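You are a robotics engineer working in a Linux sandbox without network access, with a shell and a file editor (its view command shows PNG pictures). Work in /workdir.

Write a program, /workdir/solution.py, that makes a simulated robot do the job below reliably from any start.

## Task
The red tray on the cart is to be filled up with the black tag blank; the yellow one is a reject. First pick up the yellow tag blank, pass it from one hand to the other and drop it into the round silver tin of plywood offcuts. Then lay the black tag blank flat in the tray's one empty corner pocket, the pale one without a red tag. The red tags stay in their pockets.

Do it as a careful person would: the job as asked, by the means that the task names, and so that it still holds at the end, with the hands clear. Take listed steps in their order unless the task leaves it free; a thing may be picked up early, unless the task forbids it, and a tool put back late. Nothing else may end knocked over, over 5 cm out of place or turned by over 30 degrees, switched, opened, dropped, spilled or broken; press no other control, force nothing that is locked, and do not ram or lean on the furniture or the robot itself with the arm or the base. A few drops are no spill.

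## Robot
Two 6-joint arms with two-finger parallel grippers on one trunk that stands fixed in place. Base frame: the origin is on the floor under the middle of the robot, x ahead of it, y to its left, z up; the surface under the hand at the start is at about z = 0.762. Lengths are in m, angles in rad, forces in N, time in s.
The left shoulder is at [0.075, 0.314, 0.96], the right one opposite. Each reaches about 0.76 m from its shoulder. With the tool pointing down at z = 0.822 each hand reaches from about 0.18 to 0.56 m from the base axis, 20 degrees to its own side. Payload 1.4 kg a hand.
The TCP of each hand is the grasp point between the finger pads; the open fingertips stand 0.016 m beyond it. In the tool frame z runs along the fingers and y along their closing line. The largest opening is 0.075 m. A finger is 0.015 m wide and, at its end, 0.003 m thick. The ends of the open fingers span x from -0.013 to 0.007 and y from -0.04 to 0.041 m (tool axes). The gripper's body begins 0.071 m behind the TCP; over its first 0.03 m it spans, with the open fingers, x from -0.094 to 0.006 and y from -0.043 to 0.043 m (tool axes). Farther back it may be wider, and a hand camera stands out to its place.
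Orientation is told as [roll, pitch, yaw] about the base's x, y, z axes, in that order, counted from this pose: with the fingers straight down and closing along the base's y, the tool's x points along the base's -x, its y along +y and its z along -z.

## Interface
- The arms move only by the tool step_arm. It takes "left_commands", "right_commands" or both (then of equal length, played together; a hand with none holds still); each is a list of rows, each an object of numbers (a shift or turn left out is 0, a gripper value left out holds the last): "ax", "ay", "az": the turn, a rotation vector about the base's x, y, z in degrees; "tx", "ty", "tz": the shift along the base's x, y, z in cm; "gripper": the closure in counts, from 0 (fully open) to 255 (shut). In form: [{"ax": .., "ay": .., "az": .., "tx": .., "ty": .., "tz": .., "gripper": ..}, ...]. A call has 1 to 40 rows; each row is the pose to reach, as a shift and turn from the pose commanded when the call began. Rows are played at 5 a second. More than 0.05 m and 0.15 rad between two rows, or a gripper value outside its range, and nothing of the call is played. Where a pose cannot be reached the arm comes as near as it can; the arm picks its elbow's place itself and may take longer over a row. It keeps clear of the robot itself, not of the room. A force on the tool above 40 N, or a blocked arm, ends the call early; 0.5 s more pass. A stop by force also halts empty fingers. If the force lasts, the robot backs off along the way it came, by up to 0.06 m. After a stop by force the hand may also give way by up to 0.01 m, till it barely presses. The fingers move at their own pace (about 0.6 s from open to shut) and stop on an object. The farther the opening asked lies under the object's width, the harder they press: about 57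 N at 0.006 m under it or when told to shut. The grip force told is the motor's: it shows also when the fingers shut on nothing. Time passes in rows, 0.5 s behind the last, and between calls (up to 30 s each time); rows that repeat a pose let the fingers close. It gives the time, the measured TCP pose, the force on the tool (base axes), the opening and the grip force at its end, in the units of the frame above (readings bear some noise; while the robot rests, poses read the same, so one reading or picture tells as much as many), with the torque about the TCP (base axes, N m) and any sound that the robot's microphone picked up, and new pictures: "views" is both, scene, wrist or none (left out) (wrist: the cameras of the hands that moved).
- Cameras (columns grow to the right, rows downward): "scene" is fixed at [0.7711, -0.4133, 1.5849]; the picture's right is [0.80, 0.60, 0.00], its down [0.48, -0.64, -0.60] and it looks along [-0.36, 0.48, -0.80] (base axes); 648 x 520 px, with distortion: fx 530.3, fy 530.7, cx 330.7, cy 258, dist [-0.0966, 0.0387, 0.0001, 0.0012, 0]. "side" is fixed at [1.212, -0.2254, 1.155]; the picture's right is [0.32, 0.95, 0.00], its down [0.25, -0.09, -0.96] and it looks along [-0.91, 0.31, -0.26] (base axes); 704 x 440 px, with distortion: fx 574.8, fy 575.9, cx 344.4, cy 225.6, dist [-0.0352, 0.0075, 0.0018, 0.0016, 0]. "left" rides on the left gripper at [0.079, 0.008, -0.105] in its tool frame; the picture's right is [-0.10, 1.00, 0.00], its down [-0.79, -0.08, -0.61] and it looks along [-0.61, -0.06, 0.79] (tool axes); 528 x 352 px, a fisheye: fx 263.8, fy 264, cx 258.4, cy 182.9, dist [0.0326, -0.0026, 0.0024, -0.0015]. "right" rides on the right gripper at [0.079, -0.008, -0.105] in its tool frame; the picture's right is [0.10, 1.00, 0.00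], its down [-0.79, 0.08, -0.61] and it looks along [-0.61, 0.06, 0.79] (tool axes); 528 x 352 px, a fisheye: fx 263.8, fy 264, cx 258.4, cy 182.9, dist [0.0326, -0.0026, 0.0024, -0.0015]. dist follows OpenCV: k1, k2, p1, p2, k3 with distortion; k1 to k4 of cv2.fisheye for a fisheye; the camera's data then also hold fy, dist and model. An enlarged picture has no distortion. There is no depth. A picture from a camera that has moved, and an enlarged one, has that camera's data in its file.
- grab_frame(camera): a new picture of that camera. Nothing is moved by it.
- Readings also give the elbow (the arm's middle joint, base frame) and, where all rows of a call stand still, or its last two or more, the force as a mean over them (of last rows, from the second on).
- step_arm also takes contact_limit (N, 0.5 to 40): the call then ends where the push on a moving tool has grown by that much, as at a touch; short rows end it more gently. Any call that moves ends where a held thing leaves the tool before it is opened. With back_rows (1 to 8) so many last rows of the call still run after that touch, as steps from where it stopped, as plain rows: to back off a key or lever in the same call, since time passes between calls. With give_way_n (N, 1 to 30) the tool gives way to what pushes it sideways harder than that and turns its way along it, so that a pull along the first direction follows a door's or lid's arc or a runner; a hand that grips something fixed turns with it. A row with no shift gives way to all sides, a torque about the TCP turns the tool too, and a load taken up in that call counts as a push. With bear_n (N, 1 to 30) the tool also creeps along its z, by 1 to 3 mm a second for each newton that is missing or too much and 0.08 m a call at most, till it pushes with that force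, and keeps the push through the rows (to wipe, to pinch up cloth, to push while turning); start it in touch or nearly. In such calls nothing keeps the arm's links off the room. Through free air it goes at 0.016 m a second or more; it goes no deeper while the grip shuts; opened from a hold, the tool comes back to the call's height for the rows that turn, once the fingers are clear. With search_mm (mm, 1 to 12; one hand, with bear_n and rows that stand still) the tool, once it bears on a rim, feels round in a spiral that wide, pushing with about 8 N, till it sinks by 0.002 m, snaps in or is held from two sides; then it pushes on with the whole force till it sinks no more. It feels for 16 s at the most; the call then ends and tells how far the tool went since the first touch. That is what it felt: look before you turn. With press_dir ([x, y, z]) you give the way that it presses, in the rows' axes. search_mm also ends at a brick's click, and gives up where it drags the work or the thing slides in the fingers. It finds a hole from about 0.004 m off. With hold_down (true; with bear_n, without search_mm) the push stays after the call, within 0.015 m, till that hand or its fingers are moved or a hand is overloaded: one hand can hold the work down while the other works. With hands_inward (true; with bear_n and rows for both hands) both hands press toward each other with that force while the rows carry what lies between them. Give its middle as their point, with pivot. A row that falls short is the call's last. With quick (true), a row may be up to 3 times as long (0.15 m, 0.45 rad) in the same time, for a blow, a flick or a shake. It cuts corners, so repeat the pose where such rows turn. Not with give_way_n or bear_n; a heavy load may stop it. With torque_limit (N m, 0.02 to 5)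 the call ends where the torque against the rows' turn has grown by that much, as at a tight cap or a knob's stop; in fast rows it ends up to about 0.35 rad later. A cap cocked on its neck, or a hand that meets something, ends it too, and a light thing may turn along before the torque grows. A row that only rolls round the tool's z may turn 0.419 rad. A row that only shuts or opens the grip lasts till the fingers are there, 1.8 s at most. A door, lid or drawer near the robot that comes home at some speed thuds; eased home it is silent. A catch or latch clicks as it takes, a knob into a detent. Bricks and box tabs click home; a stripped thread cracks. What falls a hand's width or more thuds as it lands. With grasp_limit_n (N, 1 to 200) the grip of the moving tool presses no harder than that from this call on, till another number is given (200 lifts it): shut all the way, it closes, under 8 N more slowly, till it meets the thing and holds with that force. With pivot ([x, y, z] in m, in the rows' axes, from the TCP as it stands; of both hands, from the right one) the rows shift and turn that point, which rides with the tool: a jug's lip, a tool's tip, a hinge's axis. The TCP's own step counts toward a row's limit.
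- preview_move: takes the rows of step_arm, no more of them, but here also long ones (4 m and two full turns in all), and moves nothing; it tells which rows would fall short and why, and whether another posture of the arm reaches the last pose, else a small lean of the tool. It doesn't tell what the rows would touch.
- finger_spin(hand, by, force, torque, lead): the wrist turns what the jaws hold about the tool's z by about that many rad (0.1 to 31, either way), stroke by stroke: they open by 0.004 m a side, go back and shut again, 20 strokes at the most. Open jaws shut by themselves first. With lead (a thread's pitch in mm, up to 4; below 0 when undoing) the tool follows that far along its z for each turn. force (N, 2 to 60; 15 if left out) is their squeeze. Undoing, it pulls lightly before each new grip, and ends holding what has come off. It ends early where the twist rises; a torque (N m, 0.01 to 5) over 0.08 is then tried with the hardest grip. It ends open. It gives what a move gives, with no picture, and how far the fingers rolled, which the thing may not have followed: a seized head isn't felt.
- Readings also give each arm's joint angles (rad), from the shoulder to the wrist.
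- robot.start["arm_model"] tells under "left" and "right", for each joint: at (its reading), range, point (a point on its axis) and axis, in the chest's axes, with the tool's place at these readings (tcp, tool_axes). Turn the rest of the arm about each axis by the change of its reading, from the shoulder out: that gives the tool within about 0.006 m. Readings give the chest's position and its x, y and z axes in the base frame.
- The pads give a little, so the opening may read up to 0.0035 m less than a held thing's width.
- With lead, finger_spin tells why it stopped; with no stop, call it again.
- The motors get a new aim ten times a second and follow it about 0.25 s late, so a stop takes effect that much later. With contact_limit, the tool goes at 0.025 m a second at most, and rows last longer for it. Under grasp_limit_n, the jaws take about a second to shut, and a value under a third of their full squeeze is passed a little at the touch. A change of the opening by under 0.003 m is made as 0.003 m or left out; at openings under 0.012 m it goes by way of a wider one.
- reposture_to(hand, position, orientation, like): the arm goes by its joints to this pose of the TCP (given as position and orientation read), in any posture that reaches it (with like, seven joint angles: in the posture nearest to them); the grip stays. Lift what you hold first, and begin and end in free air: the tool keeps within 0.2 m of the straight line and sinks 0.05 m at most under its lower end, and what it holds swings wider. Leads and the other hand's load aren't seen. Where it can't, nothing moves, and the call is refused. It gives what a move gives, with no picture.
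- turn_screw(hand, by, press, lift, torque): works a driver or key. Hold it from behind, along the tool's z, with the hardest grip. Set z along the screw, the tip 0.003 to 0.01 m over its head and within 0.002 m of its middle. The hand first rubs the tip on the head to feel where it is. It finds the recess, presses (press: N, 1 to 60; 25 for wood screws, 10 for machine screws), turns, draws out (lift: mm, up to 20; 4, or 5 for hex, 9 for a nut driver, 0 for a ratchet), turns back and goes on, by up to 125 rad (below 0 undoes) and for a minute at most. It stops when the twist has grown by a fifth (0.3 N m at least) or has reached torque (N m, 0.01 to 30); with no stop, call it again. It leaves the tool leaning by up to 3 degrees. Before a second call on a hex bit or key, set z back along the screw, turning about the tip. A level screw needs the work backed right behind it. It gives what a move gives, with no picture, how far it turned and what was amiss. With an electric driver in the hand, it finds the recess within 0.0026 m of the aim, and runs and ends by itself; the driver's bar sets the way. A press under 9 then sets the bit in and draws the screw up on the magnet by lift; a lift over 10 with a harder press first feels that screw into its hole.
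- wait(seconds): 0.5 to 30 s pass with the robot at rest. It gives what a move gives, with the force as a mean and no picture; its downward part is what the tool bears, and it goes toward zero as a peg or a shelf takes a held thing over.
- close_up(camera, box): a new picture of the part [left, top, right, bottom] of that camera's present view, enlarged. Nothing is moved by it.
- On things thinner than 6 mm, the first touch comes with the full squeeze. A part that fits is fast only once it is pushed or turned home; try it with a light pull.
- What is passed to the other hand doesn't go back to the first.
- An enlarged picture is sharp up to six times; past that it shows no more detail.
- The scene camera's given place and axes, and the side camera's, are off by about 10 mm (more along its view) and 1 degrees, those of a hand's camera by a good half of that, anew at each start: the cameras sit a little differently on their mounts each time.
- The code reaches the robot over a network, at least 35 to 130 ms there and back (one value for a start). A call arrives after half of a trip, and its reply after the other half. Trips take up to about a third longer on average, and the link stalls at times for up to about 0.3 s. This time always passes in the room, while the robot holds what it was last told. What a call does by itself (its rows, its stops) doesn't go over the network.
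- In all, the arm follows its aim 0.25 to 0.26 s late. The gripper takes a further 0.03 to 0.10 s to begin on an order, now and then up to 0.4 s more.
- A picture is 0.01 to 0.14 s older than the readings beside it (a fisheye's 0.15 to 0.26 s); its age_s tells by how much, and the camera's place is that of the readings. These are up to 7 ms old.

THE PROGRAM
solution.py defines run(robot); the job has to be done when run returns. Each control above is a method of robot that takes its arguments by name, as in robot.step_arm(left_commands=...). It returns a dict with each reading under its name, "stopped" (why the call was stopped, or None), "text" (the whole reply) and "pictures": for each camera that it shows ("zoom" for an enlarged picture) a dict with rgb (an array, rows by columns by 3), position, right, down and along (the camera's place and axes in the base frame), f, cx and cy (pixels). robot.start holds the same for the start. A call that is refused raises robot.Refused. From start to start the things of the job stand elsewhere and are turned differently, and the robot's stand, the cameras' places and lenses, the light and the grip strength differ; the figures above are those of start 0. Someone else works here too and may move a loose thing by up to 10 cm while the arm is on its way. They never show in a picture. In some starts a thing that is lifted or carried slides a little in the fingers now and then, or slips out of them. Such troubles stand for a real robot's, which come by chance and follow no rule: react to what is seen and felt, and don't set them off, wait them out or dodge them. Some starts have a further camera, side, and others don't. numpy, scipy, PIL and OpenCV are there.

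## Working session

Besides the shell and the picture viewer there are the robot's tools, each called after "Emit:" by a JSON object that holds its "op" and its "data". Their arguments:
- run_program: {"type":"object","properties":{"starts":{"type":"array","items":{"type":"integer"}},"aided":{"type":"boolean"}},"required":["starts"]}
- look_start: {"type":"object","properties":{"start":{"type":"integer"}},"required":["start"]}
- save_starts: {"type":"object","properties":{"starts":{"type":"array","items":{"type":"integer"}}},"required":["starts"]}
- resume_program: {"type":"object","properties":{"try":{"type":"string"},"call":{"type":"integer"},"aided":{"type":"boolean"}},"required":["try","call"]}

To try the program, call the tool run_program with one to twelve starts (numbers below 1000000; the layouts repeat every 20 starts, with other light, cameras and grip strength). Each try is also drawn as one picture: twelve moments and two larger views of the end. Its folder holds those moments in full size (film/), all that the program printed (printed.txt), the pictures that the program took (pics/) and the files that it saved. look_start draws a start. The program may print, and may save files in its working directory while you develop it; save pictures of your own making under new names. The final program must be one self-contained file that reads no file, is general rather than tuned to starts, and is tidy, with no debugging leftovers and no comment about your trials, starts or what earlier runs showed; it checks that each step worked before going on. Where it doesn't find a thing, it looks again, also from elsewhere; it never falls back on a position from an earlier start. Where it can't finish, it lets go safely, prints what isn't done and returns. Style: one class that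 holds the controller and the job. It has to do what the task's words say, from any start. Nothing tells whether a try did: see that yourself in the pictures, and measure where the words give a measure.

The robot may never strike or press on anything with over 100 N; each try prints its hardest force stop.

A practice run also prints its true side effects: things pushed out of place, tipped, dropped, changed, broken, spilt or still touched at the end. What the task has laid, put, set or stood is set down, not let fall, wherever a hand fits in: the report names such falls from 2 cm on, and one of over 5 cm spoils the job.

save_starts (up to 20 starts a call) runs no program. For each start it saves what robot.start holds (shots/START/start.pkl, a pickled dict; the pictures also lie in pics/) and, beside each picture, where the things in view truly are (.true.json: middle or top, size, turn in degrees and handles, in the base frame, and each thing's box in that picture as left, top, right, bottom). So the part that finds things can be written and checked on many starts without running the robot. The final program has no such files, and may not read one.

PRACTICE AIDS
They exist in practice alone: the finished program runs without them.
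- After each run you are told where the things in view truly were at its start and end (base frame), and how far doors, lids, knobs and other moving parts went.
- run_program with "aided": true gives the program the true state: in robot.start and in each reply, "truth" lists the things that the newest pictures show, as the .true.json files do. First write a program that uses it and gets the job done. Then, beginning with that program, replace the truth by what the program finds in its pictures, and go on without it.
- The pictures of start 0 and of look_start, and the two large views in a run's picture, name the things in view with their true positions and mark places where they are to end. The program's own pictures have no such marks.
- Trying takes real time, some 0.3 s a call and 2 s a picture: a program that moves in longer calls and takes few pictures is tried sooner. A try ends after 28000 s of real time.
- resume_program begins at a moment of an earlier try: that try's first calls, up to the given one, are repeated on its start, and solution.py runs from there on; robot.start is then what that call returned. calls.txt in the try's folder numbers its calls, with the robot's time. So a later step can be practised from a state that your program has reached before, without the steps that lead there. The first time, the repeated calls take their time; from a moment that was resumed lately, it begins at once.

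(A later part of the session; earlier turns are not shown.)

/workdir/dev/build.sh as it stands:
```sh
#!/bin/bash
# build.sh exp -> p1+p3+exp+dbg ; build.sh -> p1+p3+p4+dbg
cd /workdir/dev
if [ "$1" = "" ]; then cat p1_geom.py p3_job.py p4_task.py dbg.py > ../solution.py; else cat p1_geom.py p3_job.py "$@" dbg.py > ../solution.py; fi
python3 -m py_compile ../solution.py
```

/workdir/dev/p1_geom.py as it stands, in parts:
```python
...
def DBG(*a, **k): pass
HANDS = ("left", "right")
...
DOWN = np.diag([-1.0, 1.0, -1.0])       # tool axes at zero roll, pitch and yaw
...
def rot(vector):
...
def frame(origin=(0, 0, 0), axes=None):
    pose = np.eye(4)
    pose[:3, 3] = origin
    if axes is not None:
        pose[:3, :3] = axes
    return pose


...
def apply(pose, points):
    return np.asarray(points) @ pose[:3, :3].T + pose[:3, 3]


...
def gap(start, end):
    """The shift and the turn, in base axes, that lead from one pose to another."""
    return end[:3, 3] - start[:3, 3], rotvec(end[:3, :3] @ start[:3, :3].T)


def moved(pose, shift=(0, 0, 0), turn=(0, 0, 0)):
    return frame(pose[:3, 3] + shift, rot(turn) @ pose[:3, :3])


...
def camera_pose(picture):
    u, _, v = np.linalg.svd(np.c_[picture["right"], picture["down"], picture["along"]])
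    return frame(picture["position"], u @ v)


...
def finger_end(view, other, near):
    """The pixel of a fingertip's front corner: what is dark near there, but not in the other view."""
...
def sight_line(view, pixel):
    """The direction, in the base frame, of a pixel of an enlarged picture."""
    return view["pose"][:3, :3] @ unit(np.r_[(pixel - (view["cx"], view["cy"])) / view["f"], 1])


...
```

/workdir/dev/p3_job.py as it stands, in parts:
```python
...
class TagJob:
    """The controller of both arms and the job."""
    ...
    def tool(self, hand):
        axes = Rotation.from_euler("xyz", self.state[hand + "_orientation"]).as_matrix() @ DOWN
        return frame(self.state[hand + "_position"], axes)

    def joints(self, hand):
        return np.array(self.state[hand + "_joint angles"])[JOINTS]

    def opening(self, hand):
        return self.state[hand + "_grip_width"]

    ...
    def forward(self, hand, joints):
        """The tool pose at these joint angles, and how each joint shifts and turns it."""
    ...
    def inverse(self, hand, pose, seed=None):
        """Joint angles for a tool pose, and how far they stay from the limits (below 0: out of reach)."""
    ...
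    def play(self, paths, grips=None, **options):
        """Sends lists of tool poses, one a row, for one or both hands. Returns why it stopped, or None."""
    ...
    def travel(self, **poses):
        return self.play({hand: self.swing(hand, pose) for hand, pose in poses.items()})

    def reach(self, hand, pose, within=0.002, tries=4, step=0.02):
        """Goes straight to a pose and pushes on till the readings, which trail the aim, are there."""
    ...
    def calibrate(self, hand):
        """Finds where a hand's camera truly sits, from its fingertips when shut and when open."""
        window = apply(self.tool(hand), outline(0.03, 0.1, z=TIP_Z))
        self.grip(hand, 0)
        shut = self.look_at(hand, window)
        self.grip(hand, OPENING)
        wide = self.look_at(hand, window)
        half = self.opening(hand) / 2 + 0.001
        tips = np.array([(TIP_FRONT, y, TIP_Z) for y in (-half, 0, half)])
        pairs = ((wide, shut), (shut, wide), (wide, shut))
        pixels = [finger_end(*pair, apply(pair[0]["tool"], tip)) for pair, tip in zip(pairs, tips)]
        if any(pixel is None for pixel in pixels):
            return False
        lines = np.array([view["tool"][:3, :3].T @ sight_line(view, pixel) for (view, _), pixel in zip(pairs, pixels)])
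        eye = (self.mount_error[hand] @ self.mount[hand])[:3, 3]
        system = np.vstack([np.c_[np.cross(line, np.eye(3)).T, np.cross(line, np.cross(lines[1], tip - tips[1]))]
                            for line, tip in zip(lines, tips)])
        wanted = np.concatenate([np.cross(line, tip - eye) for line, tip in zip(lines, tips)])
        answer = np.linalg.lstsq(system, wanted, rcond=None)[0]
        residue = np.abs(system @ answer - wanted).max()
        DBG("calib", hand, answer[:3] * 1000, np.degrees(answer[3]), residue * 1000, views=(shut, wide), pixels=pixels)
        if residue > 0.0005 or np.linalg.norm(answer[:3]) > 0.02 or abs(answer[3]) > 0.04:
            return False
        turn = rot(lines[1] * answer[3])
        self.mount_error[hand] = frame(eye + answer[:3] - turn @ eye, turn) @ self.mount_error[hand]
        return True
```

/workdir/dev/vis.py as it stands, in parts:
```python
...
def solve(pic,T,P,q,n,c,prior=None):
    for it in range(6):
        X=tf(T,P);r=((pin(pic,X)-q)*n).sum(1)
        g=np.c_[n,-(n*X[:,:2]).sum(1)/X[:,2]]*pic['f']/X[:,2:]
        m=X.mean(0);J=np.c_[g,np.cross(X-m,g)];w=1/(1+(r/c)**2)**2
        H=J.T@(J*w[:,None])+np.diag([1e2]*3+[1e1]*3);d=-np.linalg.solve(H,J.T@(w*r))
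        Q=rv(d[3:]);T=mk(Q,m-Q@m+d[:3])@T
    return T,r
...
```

Emit:
{"op": "run_program", "data": {"starts": [1,19]}}

```text
start 1: the program ran to its end; ended at 34 s after 39 calls; force stops 0; side effects: yellow blank is still touched; picture: runs/006_start1/film.png
truly, at the start (base frame, m): yellow tag blank middle [0.404, 0.485, 0.764], turned -100.0 degrees; offcut tin middle [0.42, -0.254, 0.797], turned -10.0 degrees; black tag blank middle [0.365, 0.1, 0.771], turned -90.0 degrees; red tray corner pocket top [0.341, -0.024, 0.766], turned -90.0 degrees; red tag blank middle [0.342, 0.224, 0.768], turned -90.0 degrees; red tag blank middle [0.342, 0.141, 0.768], turned -90.0 degrees; red tag blank middle [0.397, 0.224, 0.768], turned -90.0 degrees; red tag blank middle [0.397, 0.141, 0.768], turned -90.0 degrees; red tag blank middle [0.342, 0.059, 0.768], turned -90.0 degrees; red tag blank middle [0.396, -0.024, 0.768], turned -90.0 degrees; red tag blank middle [0.397, 0.059, 0.768], turned -90.0 degrees; red tray middle [0.435, 0.1, 0.765], turned -90.0 degrees; red tag blank middle [0.474, 0.224, 0.768], turned -90.0 degrees; red tag blank middle [0.474, 0.141, 0.768], turned -90.0 degrees; red tag blank middle [0.473, -0.024, 0.768], turned -90.0 degrees; plywood offcut middle [0.396, -0.23, 0.769], turned -136.0 degrees
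truly, at the end (base frame, m): yellow tag blank middle [0.406, 0.485, 0.812], turned -100.0 degrees; offcut tin middle [0.42, -0.254, 0.797], turned -10.0 degrees; black tag blank middle [0.365, 0.1, 0.771], turned -90.0 degrees; red tray corner pocket top [0.341, -0.024, 0.766], turned -90.0 degrees; plywood offcut middle [0.389, -0.269, 0.769], turned -64.0 degrees; plywood offcut middle [0.425, -0.288, 0.769], turned 8.0 degrees; plywood offcut middle [0.396, -0.23, 0.769], turned -136.0 degrees; plywood offcut middle [0.453, -0.26, 0.769], turned 80.0 degrees; plywood offcut middle [0.436, -0.224, 0.769], turned 152.0 degrees; red tag blank middle [0.397, 0.224, 0.768], turned -90.0 degrees; red tag blank middle [0.342, 0.224, 0.768], turned -90.0 degrees; red tag blank middle [0.474, 0.224, 0.768], turned -90.0 degrees; red tag blank middle [0.529, 0.224, 0.768], turned -90.0 degrees; red tag blank middle [0.396, -0.024, 0.768], turned -90.0 degrees; red tag blank middle [0.473, -0.024, 0.768], turned -90.0 degrees; red tag blank middle [0.397, 0.141, 0.768], turned -90.0 degrees
[34|15] None
[34|16] tag [405.34 498.25 810.85] [ 2.81 -2.9 ] 193 193 tip [1.53 0.17] [5.15 5.17 5.11 5.13] F [6.2, 4.3, -2.4] 0.045

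start 19: the program ran to its end; ended at 12 s after 9 calls; force stops 0; side effects: none; picture: runs/006_start19/film.png
truly, at the start (base frame, m): yellow tag blank middle [0.55, 0.246, 0.764], turned 139.0 degrees; offcut tin middle [0.484, -0.294, 0.797], turned 86.0 degrees; black tag blank middle [0.55, -0.015, 0.771], turned -90.0 degrees; red tray corner pocket top [0.526, -0.139, 0.766], turned -90.0 degrees; plywood offcut middle [0.462, -0.32, 0.769], turned -40.0 degrees; plywood offcut middle [0.517, -0.286, 0.769], turned 104.0 degrees; red tag blank middle [0.526, -0.056, 0.768], turned -90.0 degrees; plywood offcut middle [0.502, -0.323, 0.769], turned 32.0 degrees; red tag blank middle [0.581, -0.139, 0.768], turned -90.0 degrees; red tag blank middle [0.527, 0.026, 0.768], turned -90.0 degrees; red tag blank middle [0.581, -0.056, 0.768], turned -90.0 degrees; red tag blank middle [0.582, 0.026, 0.768], turned -90.0 degrees; red tag blank middle [0.527, 0.109, 0.768], turned -90.0 degrees; red tray middle [0.62, -0.015, 0.765], turned -90.0 degrees
truly, at the end (base frame, m): yellow tag blank middle [0.55, 0.246, 0.764], turned 139.0 degrees; offcut tin middle [0.484, -0.294, 0.797], turned 86.0 degrees; black tag blank middle [0.55, -0.015, 0.771], turned -90.0 degrees; red tray corner pocket top [0.526, -0.139, 0.766], turned -90.0 degrees; plywood offcut middle [0.452, -0.281, 0.769], turned -112.0 degrees; plywood offcut middle [0.462, -0.32, 0.769], turned -40.0 degrees; plywood offcut middle [0.486, -0.26, 0.769], turned 176.0 degrees; plywood offcut middle [0.502, -0.323, 0.769], turned 32.0 degrees; plywood offcut middle [0.517, -0.286, 0.769], turned 104.0 degrees; red tag blank middle [0.527, 0.109, 0.768], turned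 -90.0 degrees; red tag blank middle [0.581, -0.139, 0.768], turned -90.0 degrees; red tag blank middle [0.582, 0.109, 0.768], turned -90.0 degrees; red tag blank middle [0.526, -0.056, 0.768], turned -90.0 degrees; red tag blank middle [0.527, 0.026, 0.768], turned -90.0 degrees; red tag blank middle [0.581, -0.056, 0.768], turned -90.0 degrees; red tag blank middle [0.658, -0.139, 0.768], turned -90.0 degrees
    raise Trouble(f"a pose is out of the {hand} hand's reach")
<run_path>.Trouble: a pose is out of the left hand's reach
```

```bash
cd /workdir; cat runs/006_start*/dbg.txt
```

```text
[9|0] calib left [ 2.1  -2.44 -0.15] 0.005 0.014
[13|1] calib right [-11.56   4.29  21.58] 0.414 3.713
[13|2] side -1 0.0
[17|3] tag [406.55 501.93 760.93] [ 2.8  -2.01] 240 240 tip [-10.17  21.73] [ 99.85  99.42 101.1  100.67] F [0.8, 0.3, 1.0] 0.075
[20|4] tag [404.39 499.47 760.36] [ 2.88 -2.59] 240 240 tip [ 5.72 -3.76] [39.9  39.86 40.39 40.36] F [-4.0, -3.3, 0.3] 0.075
[22|5] tag [403.37 497.21 760.7 ] [ 2.83 -2.62] 240 240 tip [ 3.85 -2.07] [14.46 14.54 14.07 14.16] F [2.9, 1.9, 0.4] 0.075
[23|6] tag [402.71 496.83 760.6 ] [ 2.71 -2.49] 240 240 tip [ 0.73 -1.23] [5.34 5.4  5.19 5.25] F [-6.2, -2.2, 3.2] 0.075
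[24|7] tag [402.86 497.12 760.71] [ 2.77 -2.58] 240 240 tip [ 0.77 -1.25] [5.33 5.38 5.2  5.25] F [-2.5, -1.3, 2.5] 0.075
[25|8] tag [402.88 497.26 760.44] [ 2.79 -2.59] 240 240 tip [ 0.76 -1.26] [5.32 5.38 5.19 5.24] F [-5.1, -3.1, 4.3] 0.075
[26|9] tag [402.99 497.25 760.25] [ 2.78 -2.58] 240 240 tip [ 0.76 -1.26] [5.33 5.38 5.18 5.24] F [-3.7, -2.4, 5.5] 0.075
[27|10] tag [403.22 497.25 760.25] [ 2.79 -2.63] 240 240 tip [ 0.76 -1.29] [5.32 5.37 5.19 5.24] F [-5.0, -2.6, 5.7] 0.075
[28|11] tag [403.22 497.22 760.05] [ 2.79 -2.6 ] 240 240 tip [ 0.77 -1.3 ] [5.34 5.39 5.16 5.21] F [-5.0, -2.1, 6.0] 0.075
[29|12] tag [403.22 497.2  759.94] [ 2.8  -2.61] 240 240 tip [ 0.77 -1.31] [5.33 5.38 5.16 5.21] F [-4.4, -2.7, 6.5] 0.075
[30|13] tag [402.88 497.25 759.66] [ 2.83 -2.59] 240 240 tip [ 0.88 -1.32] [5.34 5.34 5.17 5.17] F [-5.4, -2.4, 8.2] 0.075
[32|14] tag [404.47 497.   759.88] [ 2.7  -2.64] 193 193 tip [1.53 0.17] [5.16 5.19 5.09 5.12] F [-0.7, -0.4, 8.1] 0.045
[34|15] None
[34|16] tag [405.34 498.25 810.85] [ 2.81 -2.9 ] 193 193 tip [1.53 0.17] [5.15 5.17 5.11 5.13] F [6.2, 4.3, -2.4] 0.045
[8|0] calib left [ 1.58  2.82 11.63] -0.299 0.037
[12|1] calib right [-10.75   1.49  10.23] 0.053 0.056
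[12|2] side 1 5.0
Traceback (most recent call last):
  File "solution.py", line 628, in run
    try: _run(robot)
         ~~~~^^^^^^^
  File "solution.py", line 585, in run
    j.travel(left=moved(grasp_pose(tag, side, lean), Z * 0.09))
    ~~~~~~~~^^^^^^^^^^^^^^^^^^^^^^^^^^^^^^^^^^^^^^^^^^^^^^^^^^^
  File "solution.py", line 490, in travel
    return self.play({hand: self.swing(hand, pose) for hand, pose in poses.items()})
                            ~~~~~~~~~~^^^^^^^^^^^^
  File "solution.py", line 482, in swing
    raise Trouble(f"a pose is out of the {hand} hand's reach")
<run_path>.Trouble: a pose is out of the left hand's reach
```

```bash
cd /workdir/dev; cat > an4.py <<'E'
from p1_geom import *
import pickle
np.set_printoptions(precision=2,suppress=True)
for run in ('004_start5','004_start6'):
  L=pickle.load(open(f'../runs/{run}/log.pkl','rb'))
  for h in HANDS:
    XX=[x for t,x in L if t=='tips'+h];V=[]
    for x in XX:
        p=x['pictures']['zoom'];v=dict(p,pose=camera_pose(p));v['tool']=frame(x[h+'_position'],Rotation.from_euler('xyz',x[h+'_orientation']).as_matrix()@DOWN);V.append(v)
    out=[]
    for i,o in ((0,2),(1,2),(2,0)):
        w=XX[i][h+'_grip_width']
        for s in ((-1,1) if i<2 else (0,)):
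            px=finger_end(V[i],V[o],apply(V[i]['tool'],(0.006,s*(w/2+.001),.016)))
            d=V[i]['tool'][:3,:3].T@sight_line(V[i],px);out.append(d/np.hypot(d[0],d[2]))
    out=np.array(out);a=out[1,1]-out[0,1];b=out[3,1]-out[2,1];w0,w1=XX[0][h+'_grip_width'],XX[1][h+'_grip_width']
    depth=(w0-w1)/(a-b);print(run,h,w0,w1,'depth',depth*1000,'t',(a*depth-w0)/2*1000,out[:,1]*depth*1000,np.degrees(np.arctan2(-out[:,0],out[:,2])))
E
python3 an4.py; python3 show.py 006_start1:14,16,1
```

```text
004_start5 left 0.075 0.046 depth 141.37267263538968 t 1.6588927199630774 [-44.55  33.76 -29.95  19.36  -5.3 ] [29.41 29.41 29.41 29.4  29.44]
004_start5 right 0.075 0.046 depth 138.66310595738923 t 1.652056042904082 [-24.89  53.41 -10.48  38.83  14.01] [30.28 30.84 30.39 30.73 30.57]
004_start6 left 0.075 0.046 depth 145.3286146233653 t 1.6444913720202459 [-52.64  25.65 -38.28  11.01 -13.75] [30.74 30.63 30.71 30.64 30.66]
004_start6 right 0.075 0.046 depth 203.08948008345666 t 10.445864549857408 [-50.09  45.81 -30.    36.89   3.51] [31.2  27.16 31.28 31.38 31.29]
```

View /workdir/dev/v.png

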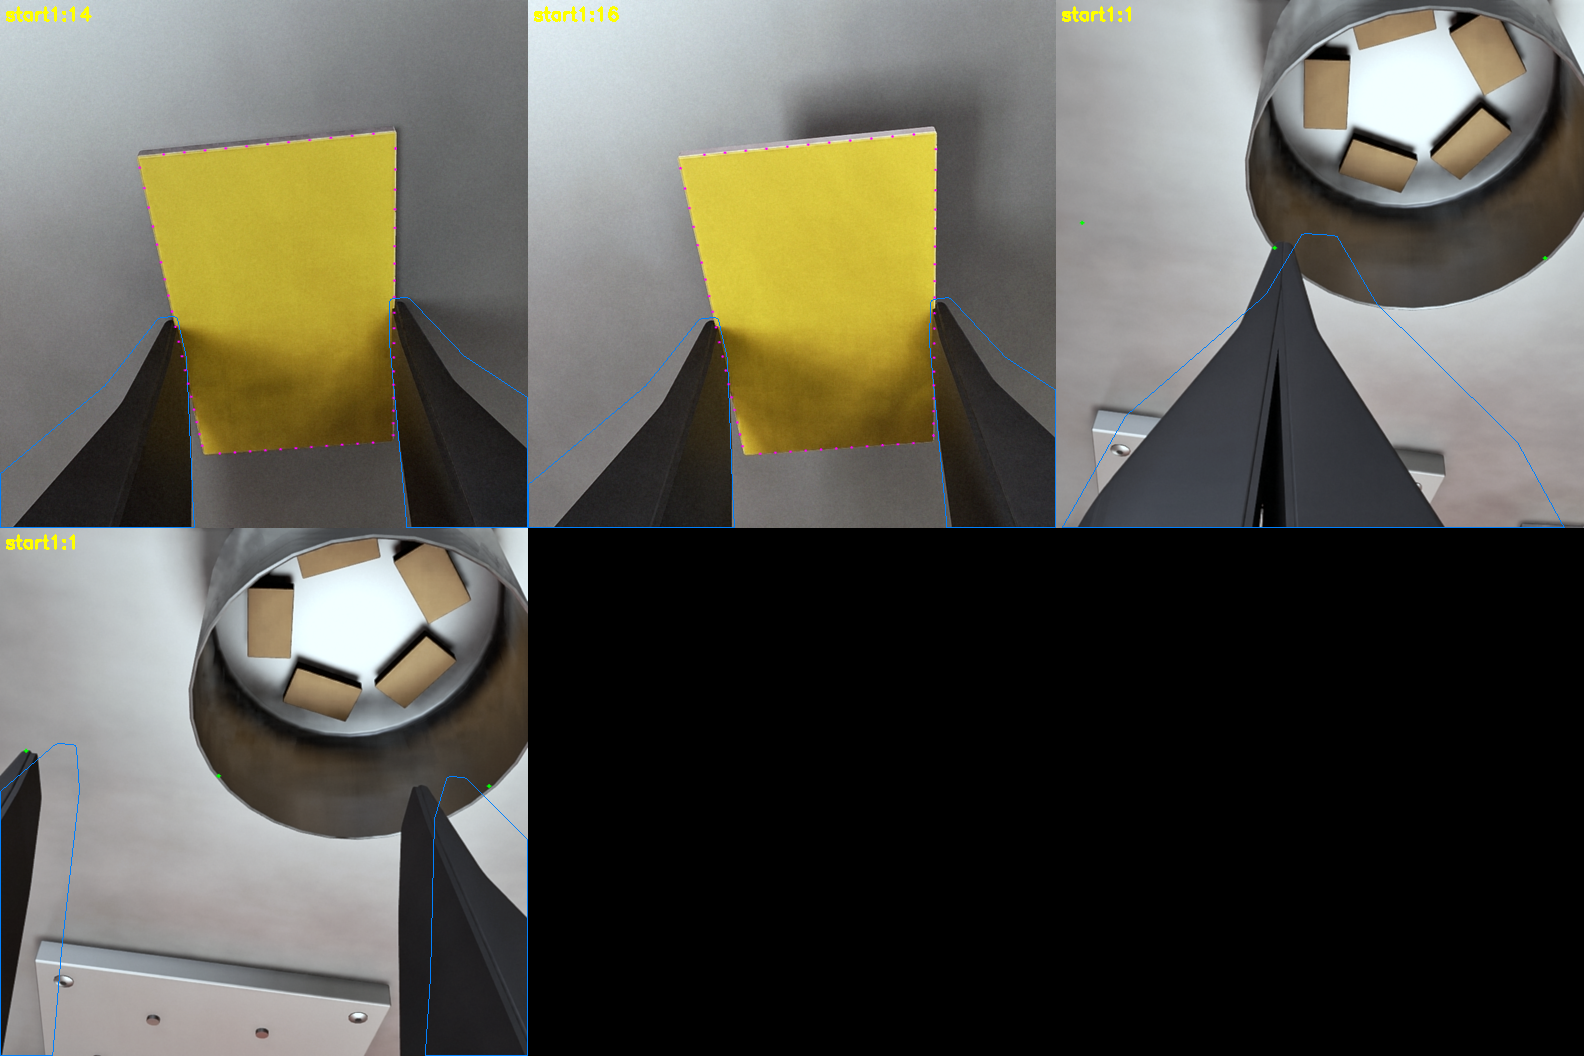

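```bash
cd /workdir/dev
sed -i 's|half = self.opening(hand) / 2 + 0.001$|half = self.opening(hand) / 2 + 0.00165|' p3_job.py
cat > exp.py <<'E'


def run(robot):
    j = TagJob(robot)
    j.travel(left=frame((0.38, 0.3, 0.94), DOWN), right=frame((0.38, -0.3, 0.94), DOWN))
    h = 'left'
    base = frame((0.41, 0.05, 0.84), rot(-Z * np.pi / 2) @ DOWN)
    j.travel(left=base)
    rng = np.random.default_rng(0)
    def err(t):
        s, w = gap(t, j.tool(h)); return np.r_[s * 1000, np.degrees(w[2])]
    for name, off, n in (('hop', np.array([.03, -.04, -.03, .035, .03, .035]), 2), ('hop slow', np.array([.03, -.04, -.03, .035, .03, .035]), 5), ('dither', np.array([.012, .025, .018, .018, .015, .02]), 0)):
        for trial in range(3):
            target = moved(base, rng.uniform(-.005, .005, 3), Z * rng.uniform(-.03, .03)); aim = target; out = []
            for it in range(6):
                q, _ = j.inverse(h, aim, j.joints(h))
                ks = [1, 1] + list(np.linspace(1, 0, n + 1)[1:]) if n else [1.5, 1.5, -1.2, -1.2, .9, .9, -.7, -.7, .5, .5, -.3, -.3, 0]
                j.play({h: [j.forward(h, q + off * k)[0] for k in ks]})
                e = err(target); out.append(str(np.round(e, 1)))
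                s, w = gap(j.tool(h), target); aim = moved(aim, s * (1 if it == 0 else .7), w * (1 if it == 0 else .7))
            DBG(name, *out)
    band = np.array([.008, .024, .014, .016, .012, .018])
    for trial in range(8):
        target = moved(base, rng.uniform(-.004, .004, 3), Z * rng.uniform(-.03, .03)); out = []
        j.travel(left=moved(target, (0, 0.05, 0.012))); q0 = j.inverse(h, j.tool(h), j.joints(h))[0]
        j.reach(h, target, tries=0)
        q1 = j.inverse(h, j.tool(h), j.joints(h))[0]; play = np.sign(q1 - q0) * band / 2
        for it in range(12):
            e = err(target); out.append(str(np.round(e, 1)))
            if np.abs(e[:2]).max() < .5 and abs(e[2]) < 1.5 and abs(e[3]) < .4: break
            qa = j.inverse(h, j.aim[h], j.joints(h))[0]; q1 = j.inverse(h, j.tool(h), j.joints(h))[0]
            J = j.forward(h, q1)[1]; s, w = gap(j.tool(h), target)
            s[2] = s[2] if abs(s[2]) > .001 else 0
            I = [0, 1, 2, 5]; d = np.zeros(6); d[I] = np.linalg.solve(J[[0, 1, 2, 5]][:, I], np.r_[s, w[2]])
            d *= np.abs(d) > [.0007, .0015, .001, 1, 1, .004]
            new = np.where(d != 0, np.sign(d) * band / 2, play)
            j.play({h: [j.forward(h, qa + d + 0.75 * (new - play))[0]]}); play = new
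        DBG('joint', *out)
E
./build.sh exp.py
```

```text
(no output)
```

Emit:
{"op": "run_program", "data": {"starts": [7]}}

```text
start 7: the program ran to its end; ended at 67 s after 39 calls; force stops 0; side effects: none; picture: runs/007_start7/film.png
truly, at the start (base frame, m): yellow tag blank middle [0.485, 0.493, 0.764], turned 158.0 degrees; offcut tin middle [0.466, -0.268, 0.797], turned -6.0 degrees; black tag blank middle [0.45, 0.139, 0.771], turned -90.0 degrees; red tray corner pocket top [0.426, 0.015, 0.766], turned -90.0 degrees; plywood offcut middle [0.437, -0.285, 0.769], turned -60.0 degrees; plywood offcut middle [0.441, -0.245, 0.769], turned -132.0 degrees; plywood offcut middle [0.473, -0.301, 0.769], turned 12.0 degrees; plywood offcut middle [0.48, -0.237, 0.769], turned 156.0 degrees; plywood offcut middle [0.5, -0.271, 0.769], turned 84.0 degrees; red tag blank middle [0.426, 0.18, 0.768], turned -90.0 degrees; red tag blank middle [0.427, 0.263, 0.768], turned -90.0 degrees; red tag blank middle [0.427, 0.098, 0.768], turned -90.0 degrees; red tag blank middle [0.482, 0.18, 0.768], turned -90.0 degrees; red tag blank middle [0.481, 0.263, 0.768], turned -90.0 degrees; red tag blank middle [0.481, 0.098, 0.768], turned -90.0 degrees; red tag blank middle [0.482, 0.015, 0.768], turned -90.0 degrees
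truly, at the end (base frame, m): yellow tag blank middle [0.485, 0.493, 0.764], turned 158.0 degrees; offcut tin middle [0.466, -0.268, 0.797], turned -6.0 degrees; black tag blank middle [0.45, 0.139, 0.771], turned -90.0 degrees; red tray corner pocket top [0.426, 0.015, 0.766], turned -90.0 degrees; red tag blank middle [0.427, 0.098, 0.768], turned -90.0 degrees; red tag blank middle [0.481, 0.098, 0.768], turned -90.0 degrees; red tag blank middle [0.482, 0.015, 0.768], turned -90.0 degrees; red tag blank middle [0.426, 0.18, 0.768], turned -90.0 degrees; red tray middle [0.52, 0.139, 0.765], turned -90.0 degrees; red tag blank middle [0.482, 0.18, 0.768], turned -90.0 degrees; red tag blank middle [0.558, 0.098, 0.768], turned -90.0 degrees; red tag blank middle [0.559, 0.015, 0.768], turned -90.0 degrees; plywood offcut middle [0.437, -0.285, 0.769], turned -60.0 degrees; plywood offcut middle [0.441, -0.245, 0.769], turned -132.0 degrees; plywood offcut middle [0.473, -0.301, 0.769], turned 12.0 degrees; red tag blank middle [0.559, 0.18, 0.768], turned -90.0 degrees
Refused: row 3 steps farther than a row can; nothing moved
```

```bash
cd /workdir; cat runs/007_start*/dbg.txt | sed 's/  */ /g; s/\[ /[/g'
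```

```text
[15|0] hop [1. -2.4 7.4 0.3] [0.3 -0.9 -0.4 -0.1] [0.3 0.6 -0.9 0. ] [-0.3 -1.2 0.3 -0.4] [0.2 0.9 0.2 0.4] [-0.9 -0.1 -0.6 -0. ]
[23|1] hop [1.1 -2. 6. 0. ] [-0.4 -1.3 1.6 -0.1] [1.1 -0. -0.3 0.1] [-0.3 0.7 -1.5 0.1] [0.2 -0.8 1.7 0.1] [-0.5 0.6 -1.2 -0.1]
[31|2] hop [1.5 -3.2 7. 0.2] [0.4 0.6 0.4 -0.3] [-0.5 -0.5 0.4 -0.1] [-0.1 -0.6 -1. 0.1] [-0.5 1.3 -1.9 -0. ] [-0.6 -0.2 -0.9 -0.1]
[44|3] hop slow [0.8 -1.6 6. 0. ] [0.2 -0.4 1. 0. ] [-0.5 -0.4 0. 0. ] [-0.6 1.4 -1.4 0.1] [0.7 -1.3 0.4 0.1] [-1. 1.4 -2.2 -0.1]
[55|4] hop slow [0.8 -1.9 5.9 0.1] [0.9 -0.9 1.1 0.1] [-1.5 2.4 -2.6 0. ] [-0.1 -0.8 0.4 -0.1] [1.5 -1.5 2.3 0.1] [-0.3 0.8 -0.9 -0. ]
[67|5] hop slow [1.4 -2.8 5.9 -0. ] [-1. 1.2 0.2 0.2] [0.7 -0.2 0.9 -0. ] [0.9 -0.6 1.4 0.2] [-0.2 0.7 -0.5 -0. ] [-0.6 0.2 -0.9 -0.3]
Traceback (most recent call last):
 File "solution.py", line 625, in run
 try: _run(robot)
 ~~~~^^^^^^^
 File "solution.py", line 579, in run
 j.play({h: [j.forward(h, q + off * k)[0] for k in ks]})
 ~~~~~~^^^^^^^^^^^^^^^^^^^^^^^^^^^^^^^^^^^^^^^^^^^^^^^^^
 File "solution.py", line 462, in play
 self.state = self.robot.step_arm(**commands, **options)
 ~~~~~~~~~~~~~~~~~~~^^^^^^^^^^^^^^^^^^^^^^^
Refused: row 3 steps farther than a row can; nothing moved
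```

```bash
cd /workdir/dev; python3 - <<'E'
s=open('exp.py').read()
s=s.replace("(('hop', np.array([.03, -.04, -.03, .035, .03, .035]), 2), ('hop slow', np.array([.03, -.04, -.03, .035, .03, .035]), 5), ('dither', np.array([.012, .025, .018, .018, .015, .02]), 0))","(('dither', np.array([.012, -.025, .018, .018, .015, .02]), 0),)")
s=s.replace("[1.5, 1.5, -1.2, -1.2, .9, .9, -.7, -.7, .5, .5, -.3, -.3, 0]","[1.2, 0, -1, -1, .8, .8, -.6, -.6, .45, .45, -.3, -.3, 0]")
open('exp.py','w').write(s)
E
./build.sh exp.py
```

```text
(no output)
```

Emit:
{"op": "run_program", "data": {"starts": [7]}}

```text
start 7: the program ran to its end; ended at 114 s after 74 calls; force stops 0; side effects: none; picture: runs/008_start7/film.png
truly, at the start (base frame, m): yellow tag blank middle [0.485, 0.493, 0.764], turned 158.0 degrees; offcut tin middle [0.466, -0.268, 0.797], turned -6.0 degrees; black tag blank middle [0.45, 0.139, 0.771], turned -90.0 degrees; red tray corner pocket top [0.426, 0.015, 0.766], turned -90.0 degrees; plywood offcut middle [0.437, -0.285, 0.769], turned -60.0 degrees; plywood offcut middle [0.441, -0.245, 0.769], turned -132.0 degrees; plywood offcut middle [0.473, -0.301, 0.769], turned 12.0 degrees; plywood offcut middle [0.48, -0.237, 0.769], turned 156.0 degrees; plywood offcut middle [0.5, -0.271, 0.769], turned 84.0 degrees; red tag blank middle [0.426, 0.18, 0.768], turned -90.0 degrees; red tag blank middle [0.427, 0.263, 0.768], turned -90.0 degrees; red tag blank middle [0.427, 0.098, 0.768], turned -90.0 degrees; red tag blank middle [0.482, 0.18, 0.768], turned -90.0 degrees; red tag blank middle [0.481, 0.263, 0.768], turned -90.0 degrees; red tag blank middle [0.481, 0.098, 0.768], turned -90.0 degrees; red tag blank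 middle [0.482, 0.015, 0.768], turned -90.0 degrees
truly, at the end (base frame, m): yellow tag blank middle [0.485, 0.493, 0.764], turned 158.0 degrees; offcut tin middle [0.466, -0.268, 0.797], turned -6.0 degrees; black tag blank middle [0.45, 0.139, 0.771], turned -90.0 degrees; red tray corner pocket top [0.426, 0.015, 0.766], turned -90.0 degrees; red tag blank middle [0.427, 0.098, 0.768], turned -90.0 degrees; red tag blank middle [0.481, 0.098, 0.768], turned -90.0 degrees; red tag blank middle [0.482, 0.015, 0.768], turned -90.0 degrees; red tag blank middle [0.426, 0.18, 0.768], turned -90.0 degrees; red tray middle [0.52, 0.139, 0.765], turned -90.0 degrees; red tag blank middle [0.482, 0.18, 0.768], turned -90.0 degrees; red tag blank middle [0.558, 0.098, 0.768], turned -90.0 degrees; red tag blank middle [0.559, 0.015, 0.768], turned -90.0 degrees; plywood offcut middle [0.437, -0.285, 0.769], turned -60.0 degrees; plywood offcut middle [0.441, -0.245, 0.769], turned -132.0 degrees; plywood offcut middle [0.473, -0.301, 0.769], turned 12.0 degrees; red tag blank middle [0.559, 0.18, 0.768], turned -90.0 degrees
[111|9] joint [ 0.9  0.5  3.4 -0. ] [0.6 0.7 1.2 0. ] [-0.6 -0.  -1.1 -0.1] [0.6 0.5 0.2 0.2] [-0.8 -0.4 -0.3 -0.1] [ 0.   1.5 -0.3  0.2] [ 0.2 -1.4  0.1 -0.2] [-0.8  0.8 -1.1  0.2] [ 2.7 -1.4  3.2  0.2] [-2.7  1.  -3.8 -0.1] [ 0.2  1.3 -0.2  0.1] [ 0.1 -1.3  1.4  0. ]
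[114|10] joint [1.1 1.1 3.2 0. ] [ 0.4  0.4  0.9 -0. ]
```

```bash
cd /workdir; cat runs/008_start*/dbg.txt | sed 's/  */ /g; s/\[ /[/g'
```

```text
[26|0] dither [0.2 -0.6 0.2 0.2] [1. -0.4 -0.8 -0.4] [-1.9 1.4 -1.4 0. ] [0. 0.5 -0. -0.1] [-0.1 -0.2 1.7 0.3] [0.9 -1.5 0.7 -0.2]
[45|1] dither [-0.3 -0.3 -1. 0. ] [0.2 0.6 -1.3 -0.2] [-0.6 0.3 -0.6 0. ] [0.4 0.5 0.8 0.2] [-0.2 0.4 0.2 -0.1] [0.3 -0.1 0. 0.2]
[64|2] dither [-1.5 0. -1.5 -0.1] [0.8 -0.6 -0.2 -0. ] [0.2 0.7 0.2 0.1] [1. -1.1 2.1 0.2] [0.3 0.8 -1. -0.3] [0.6 -0.4 -0.1 0.1]
[67|3] joint [0.5 1.2 3.7 -0.2] [0.2 0.3 0.1 0.3]
[71|4] joint [0.8 1.6 3.1 -0.1] [0.1 -0. -0.2 0.3]
[83|5] joint [0.8 1.5 2.3 -0.2] [0.6 -0.7 0.8 0.2] [-2. 0.9 -1.5 0.2] [1.8 0.3 1.9 -0.1] [-0.6 0.1 0.2 0.3] [-0.7 -0.1 -0.5 -0.3] [1.6 -0.2 1.1 -0.4] [-2.4 0.6 -2.4 0.5] [1.6 -0.3 1.6 -0.4] [-1.4 -0.2 -2.5 0.1] [-1.5 1.9 -1.6 -0.3] [2.7 -1.6 3.2 0.5]
[86|6] joint [0.7 1.4 3.1 -0.2] [0.1 0.2 0.3 0.2]
[90|7] joint [0.6 1.6 3.6 -0.1] [0.2 0.2 0.3 0.3]
[99|8] joint [0. 1.2 2.3 -0. ] [0.9 0.5 0.4 -0. ] [-2.1 1.7 -1.2 -0. ] [2. -1.6 0.5 -0. ] [-0.8 0. -1.4 -0.2] [0.8 1.2 0.4 0.1] [0.8 -1.5 1.6 -0. ] [-0.6 1.1 -1. 0.1] [-0.3 -2. 0.5 -0.3] [0.3 -0.1 0.8 0.1]
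[111|9] joint [0.9 0.5 3.4 -0. ] [0.6 0.7 1.2 0. ] [-0.6 -0. -1.1 -0.1] [0.6 0.5 0.2 0.2] [-0.8 -0.4 -0.3 -0.1] [0. 1.5 -0.3 0.2] [0.2 -1.4 0.1 -0.2] [-0.8 0.8 -1.1 0.2] [2.7 -1.4 3.2 0.2] [-2.7 1. -3.8 -0.1] [0.2 1.3 -0.2 0.1] [0.1 -1.3 1.4 0. ]
[114|10] joint [1.1 1.1 3.2 0. ] [0.4 0.4 0.9 -0. ]
```

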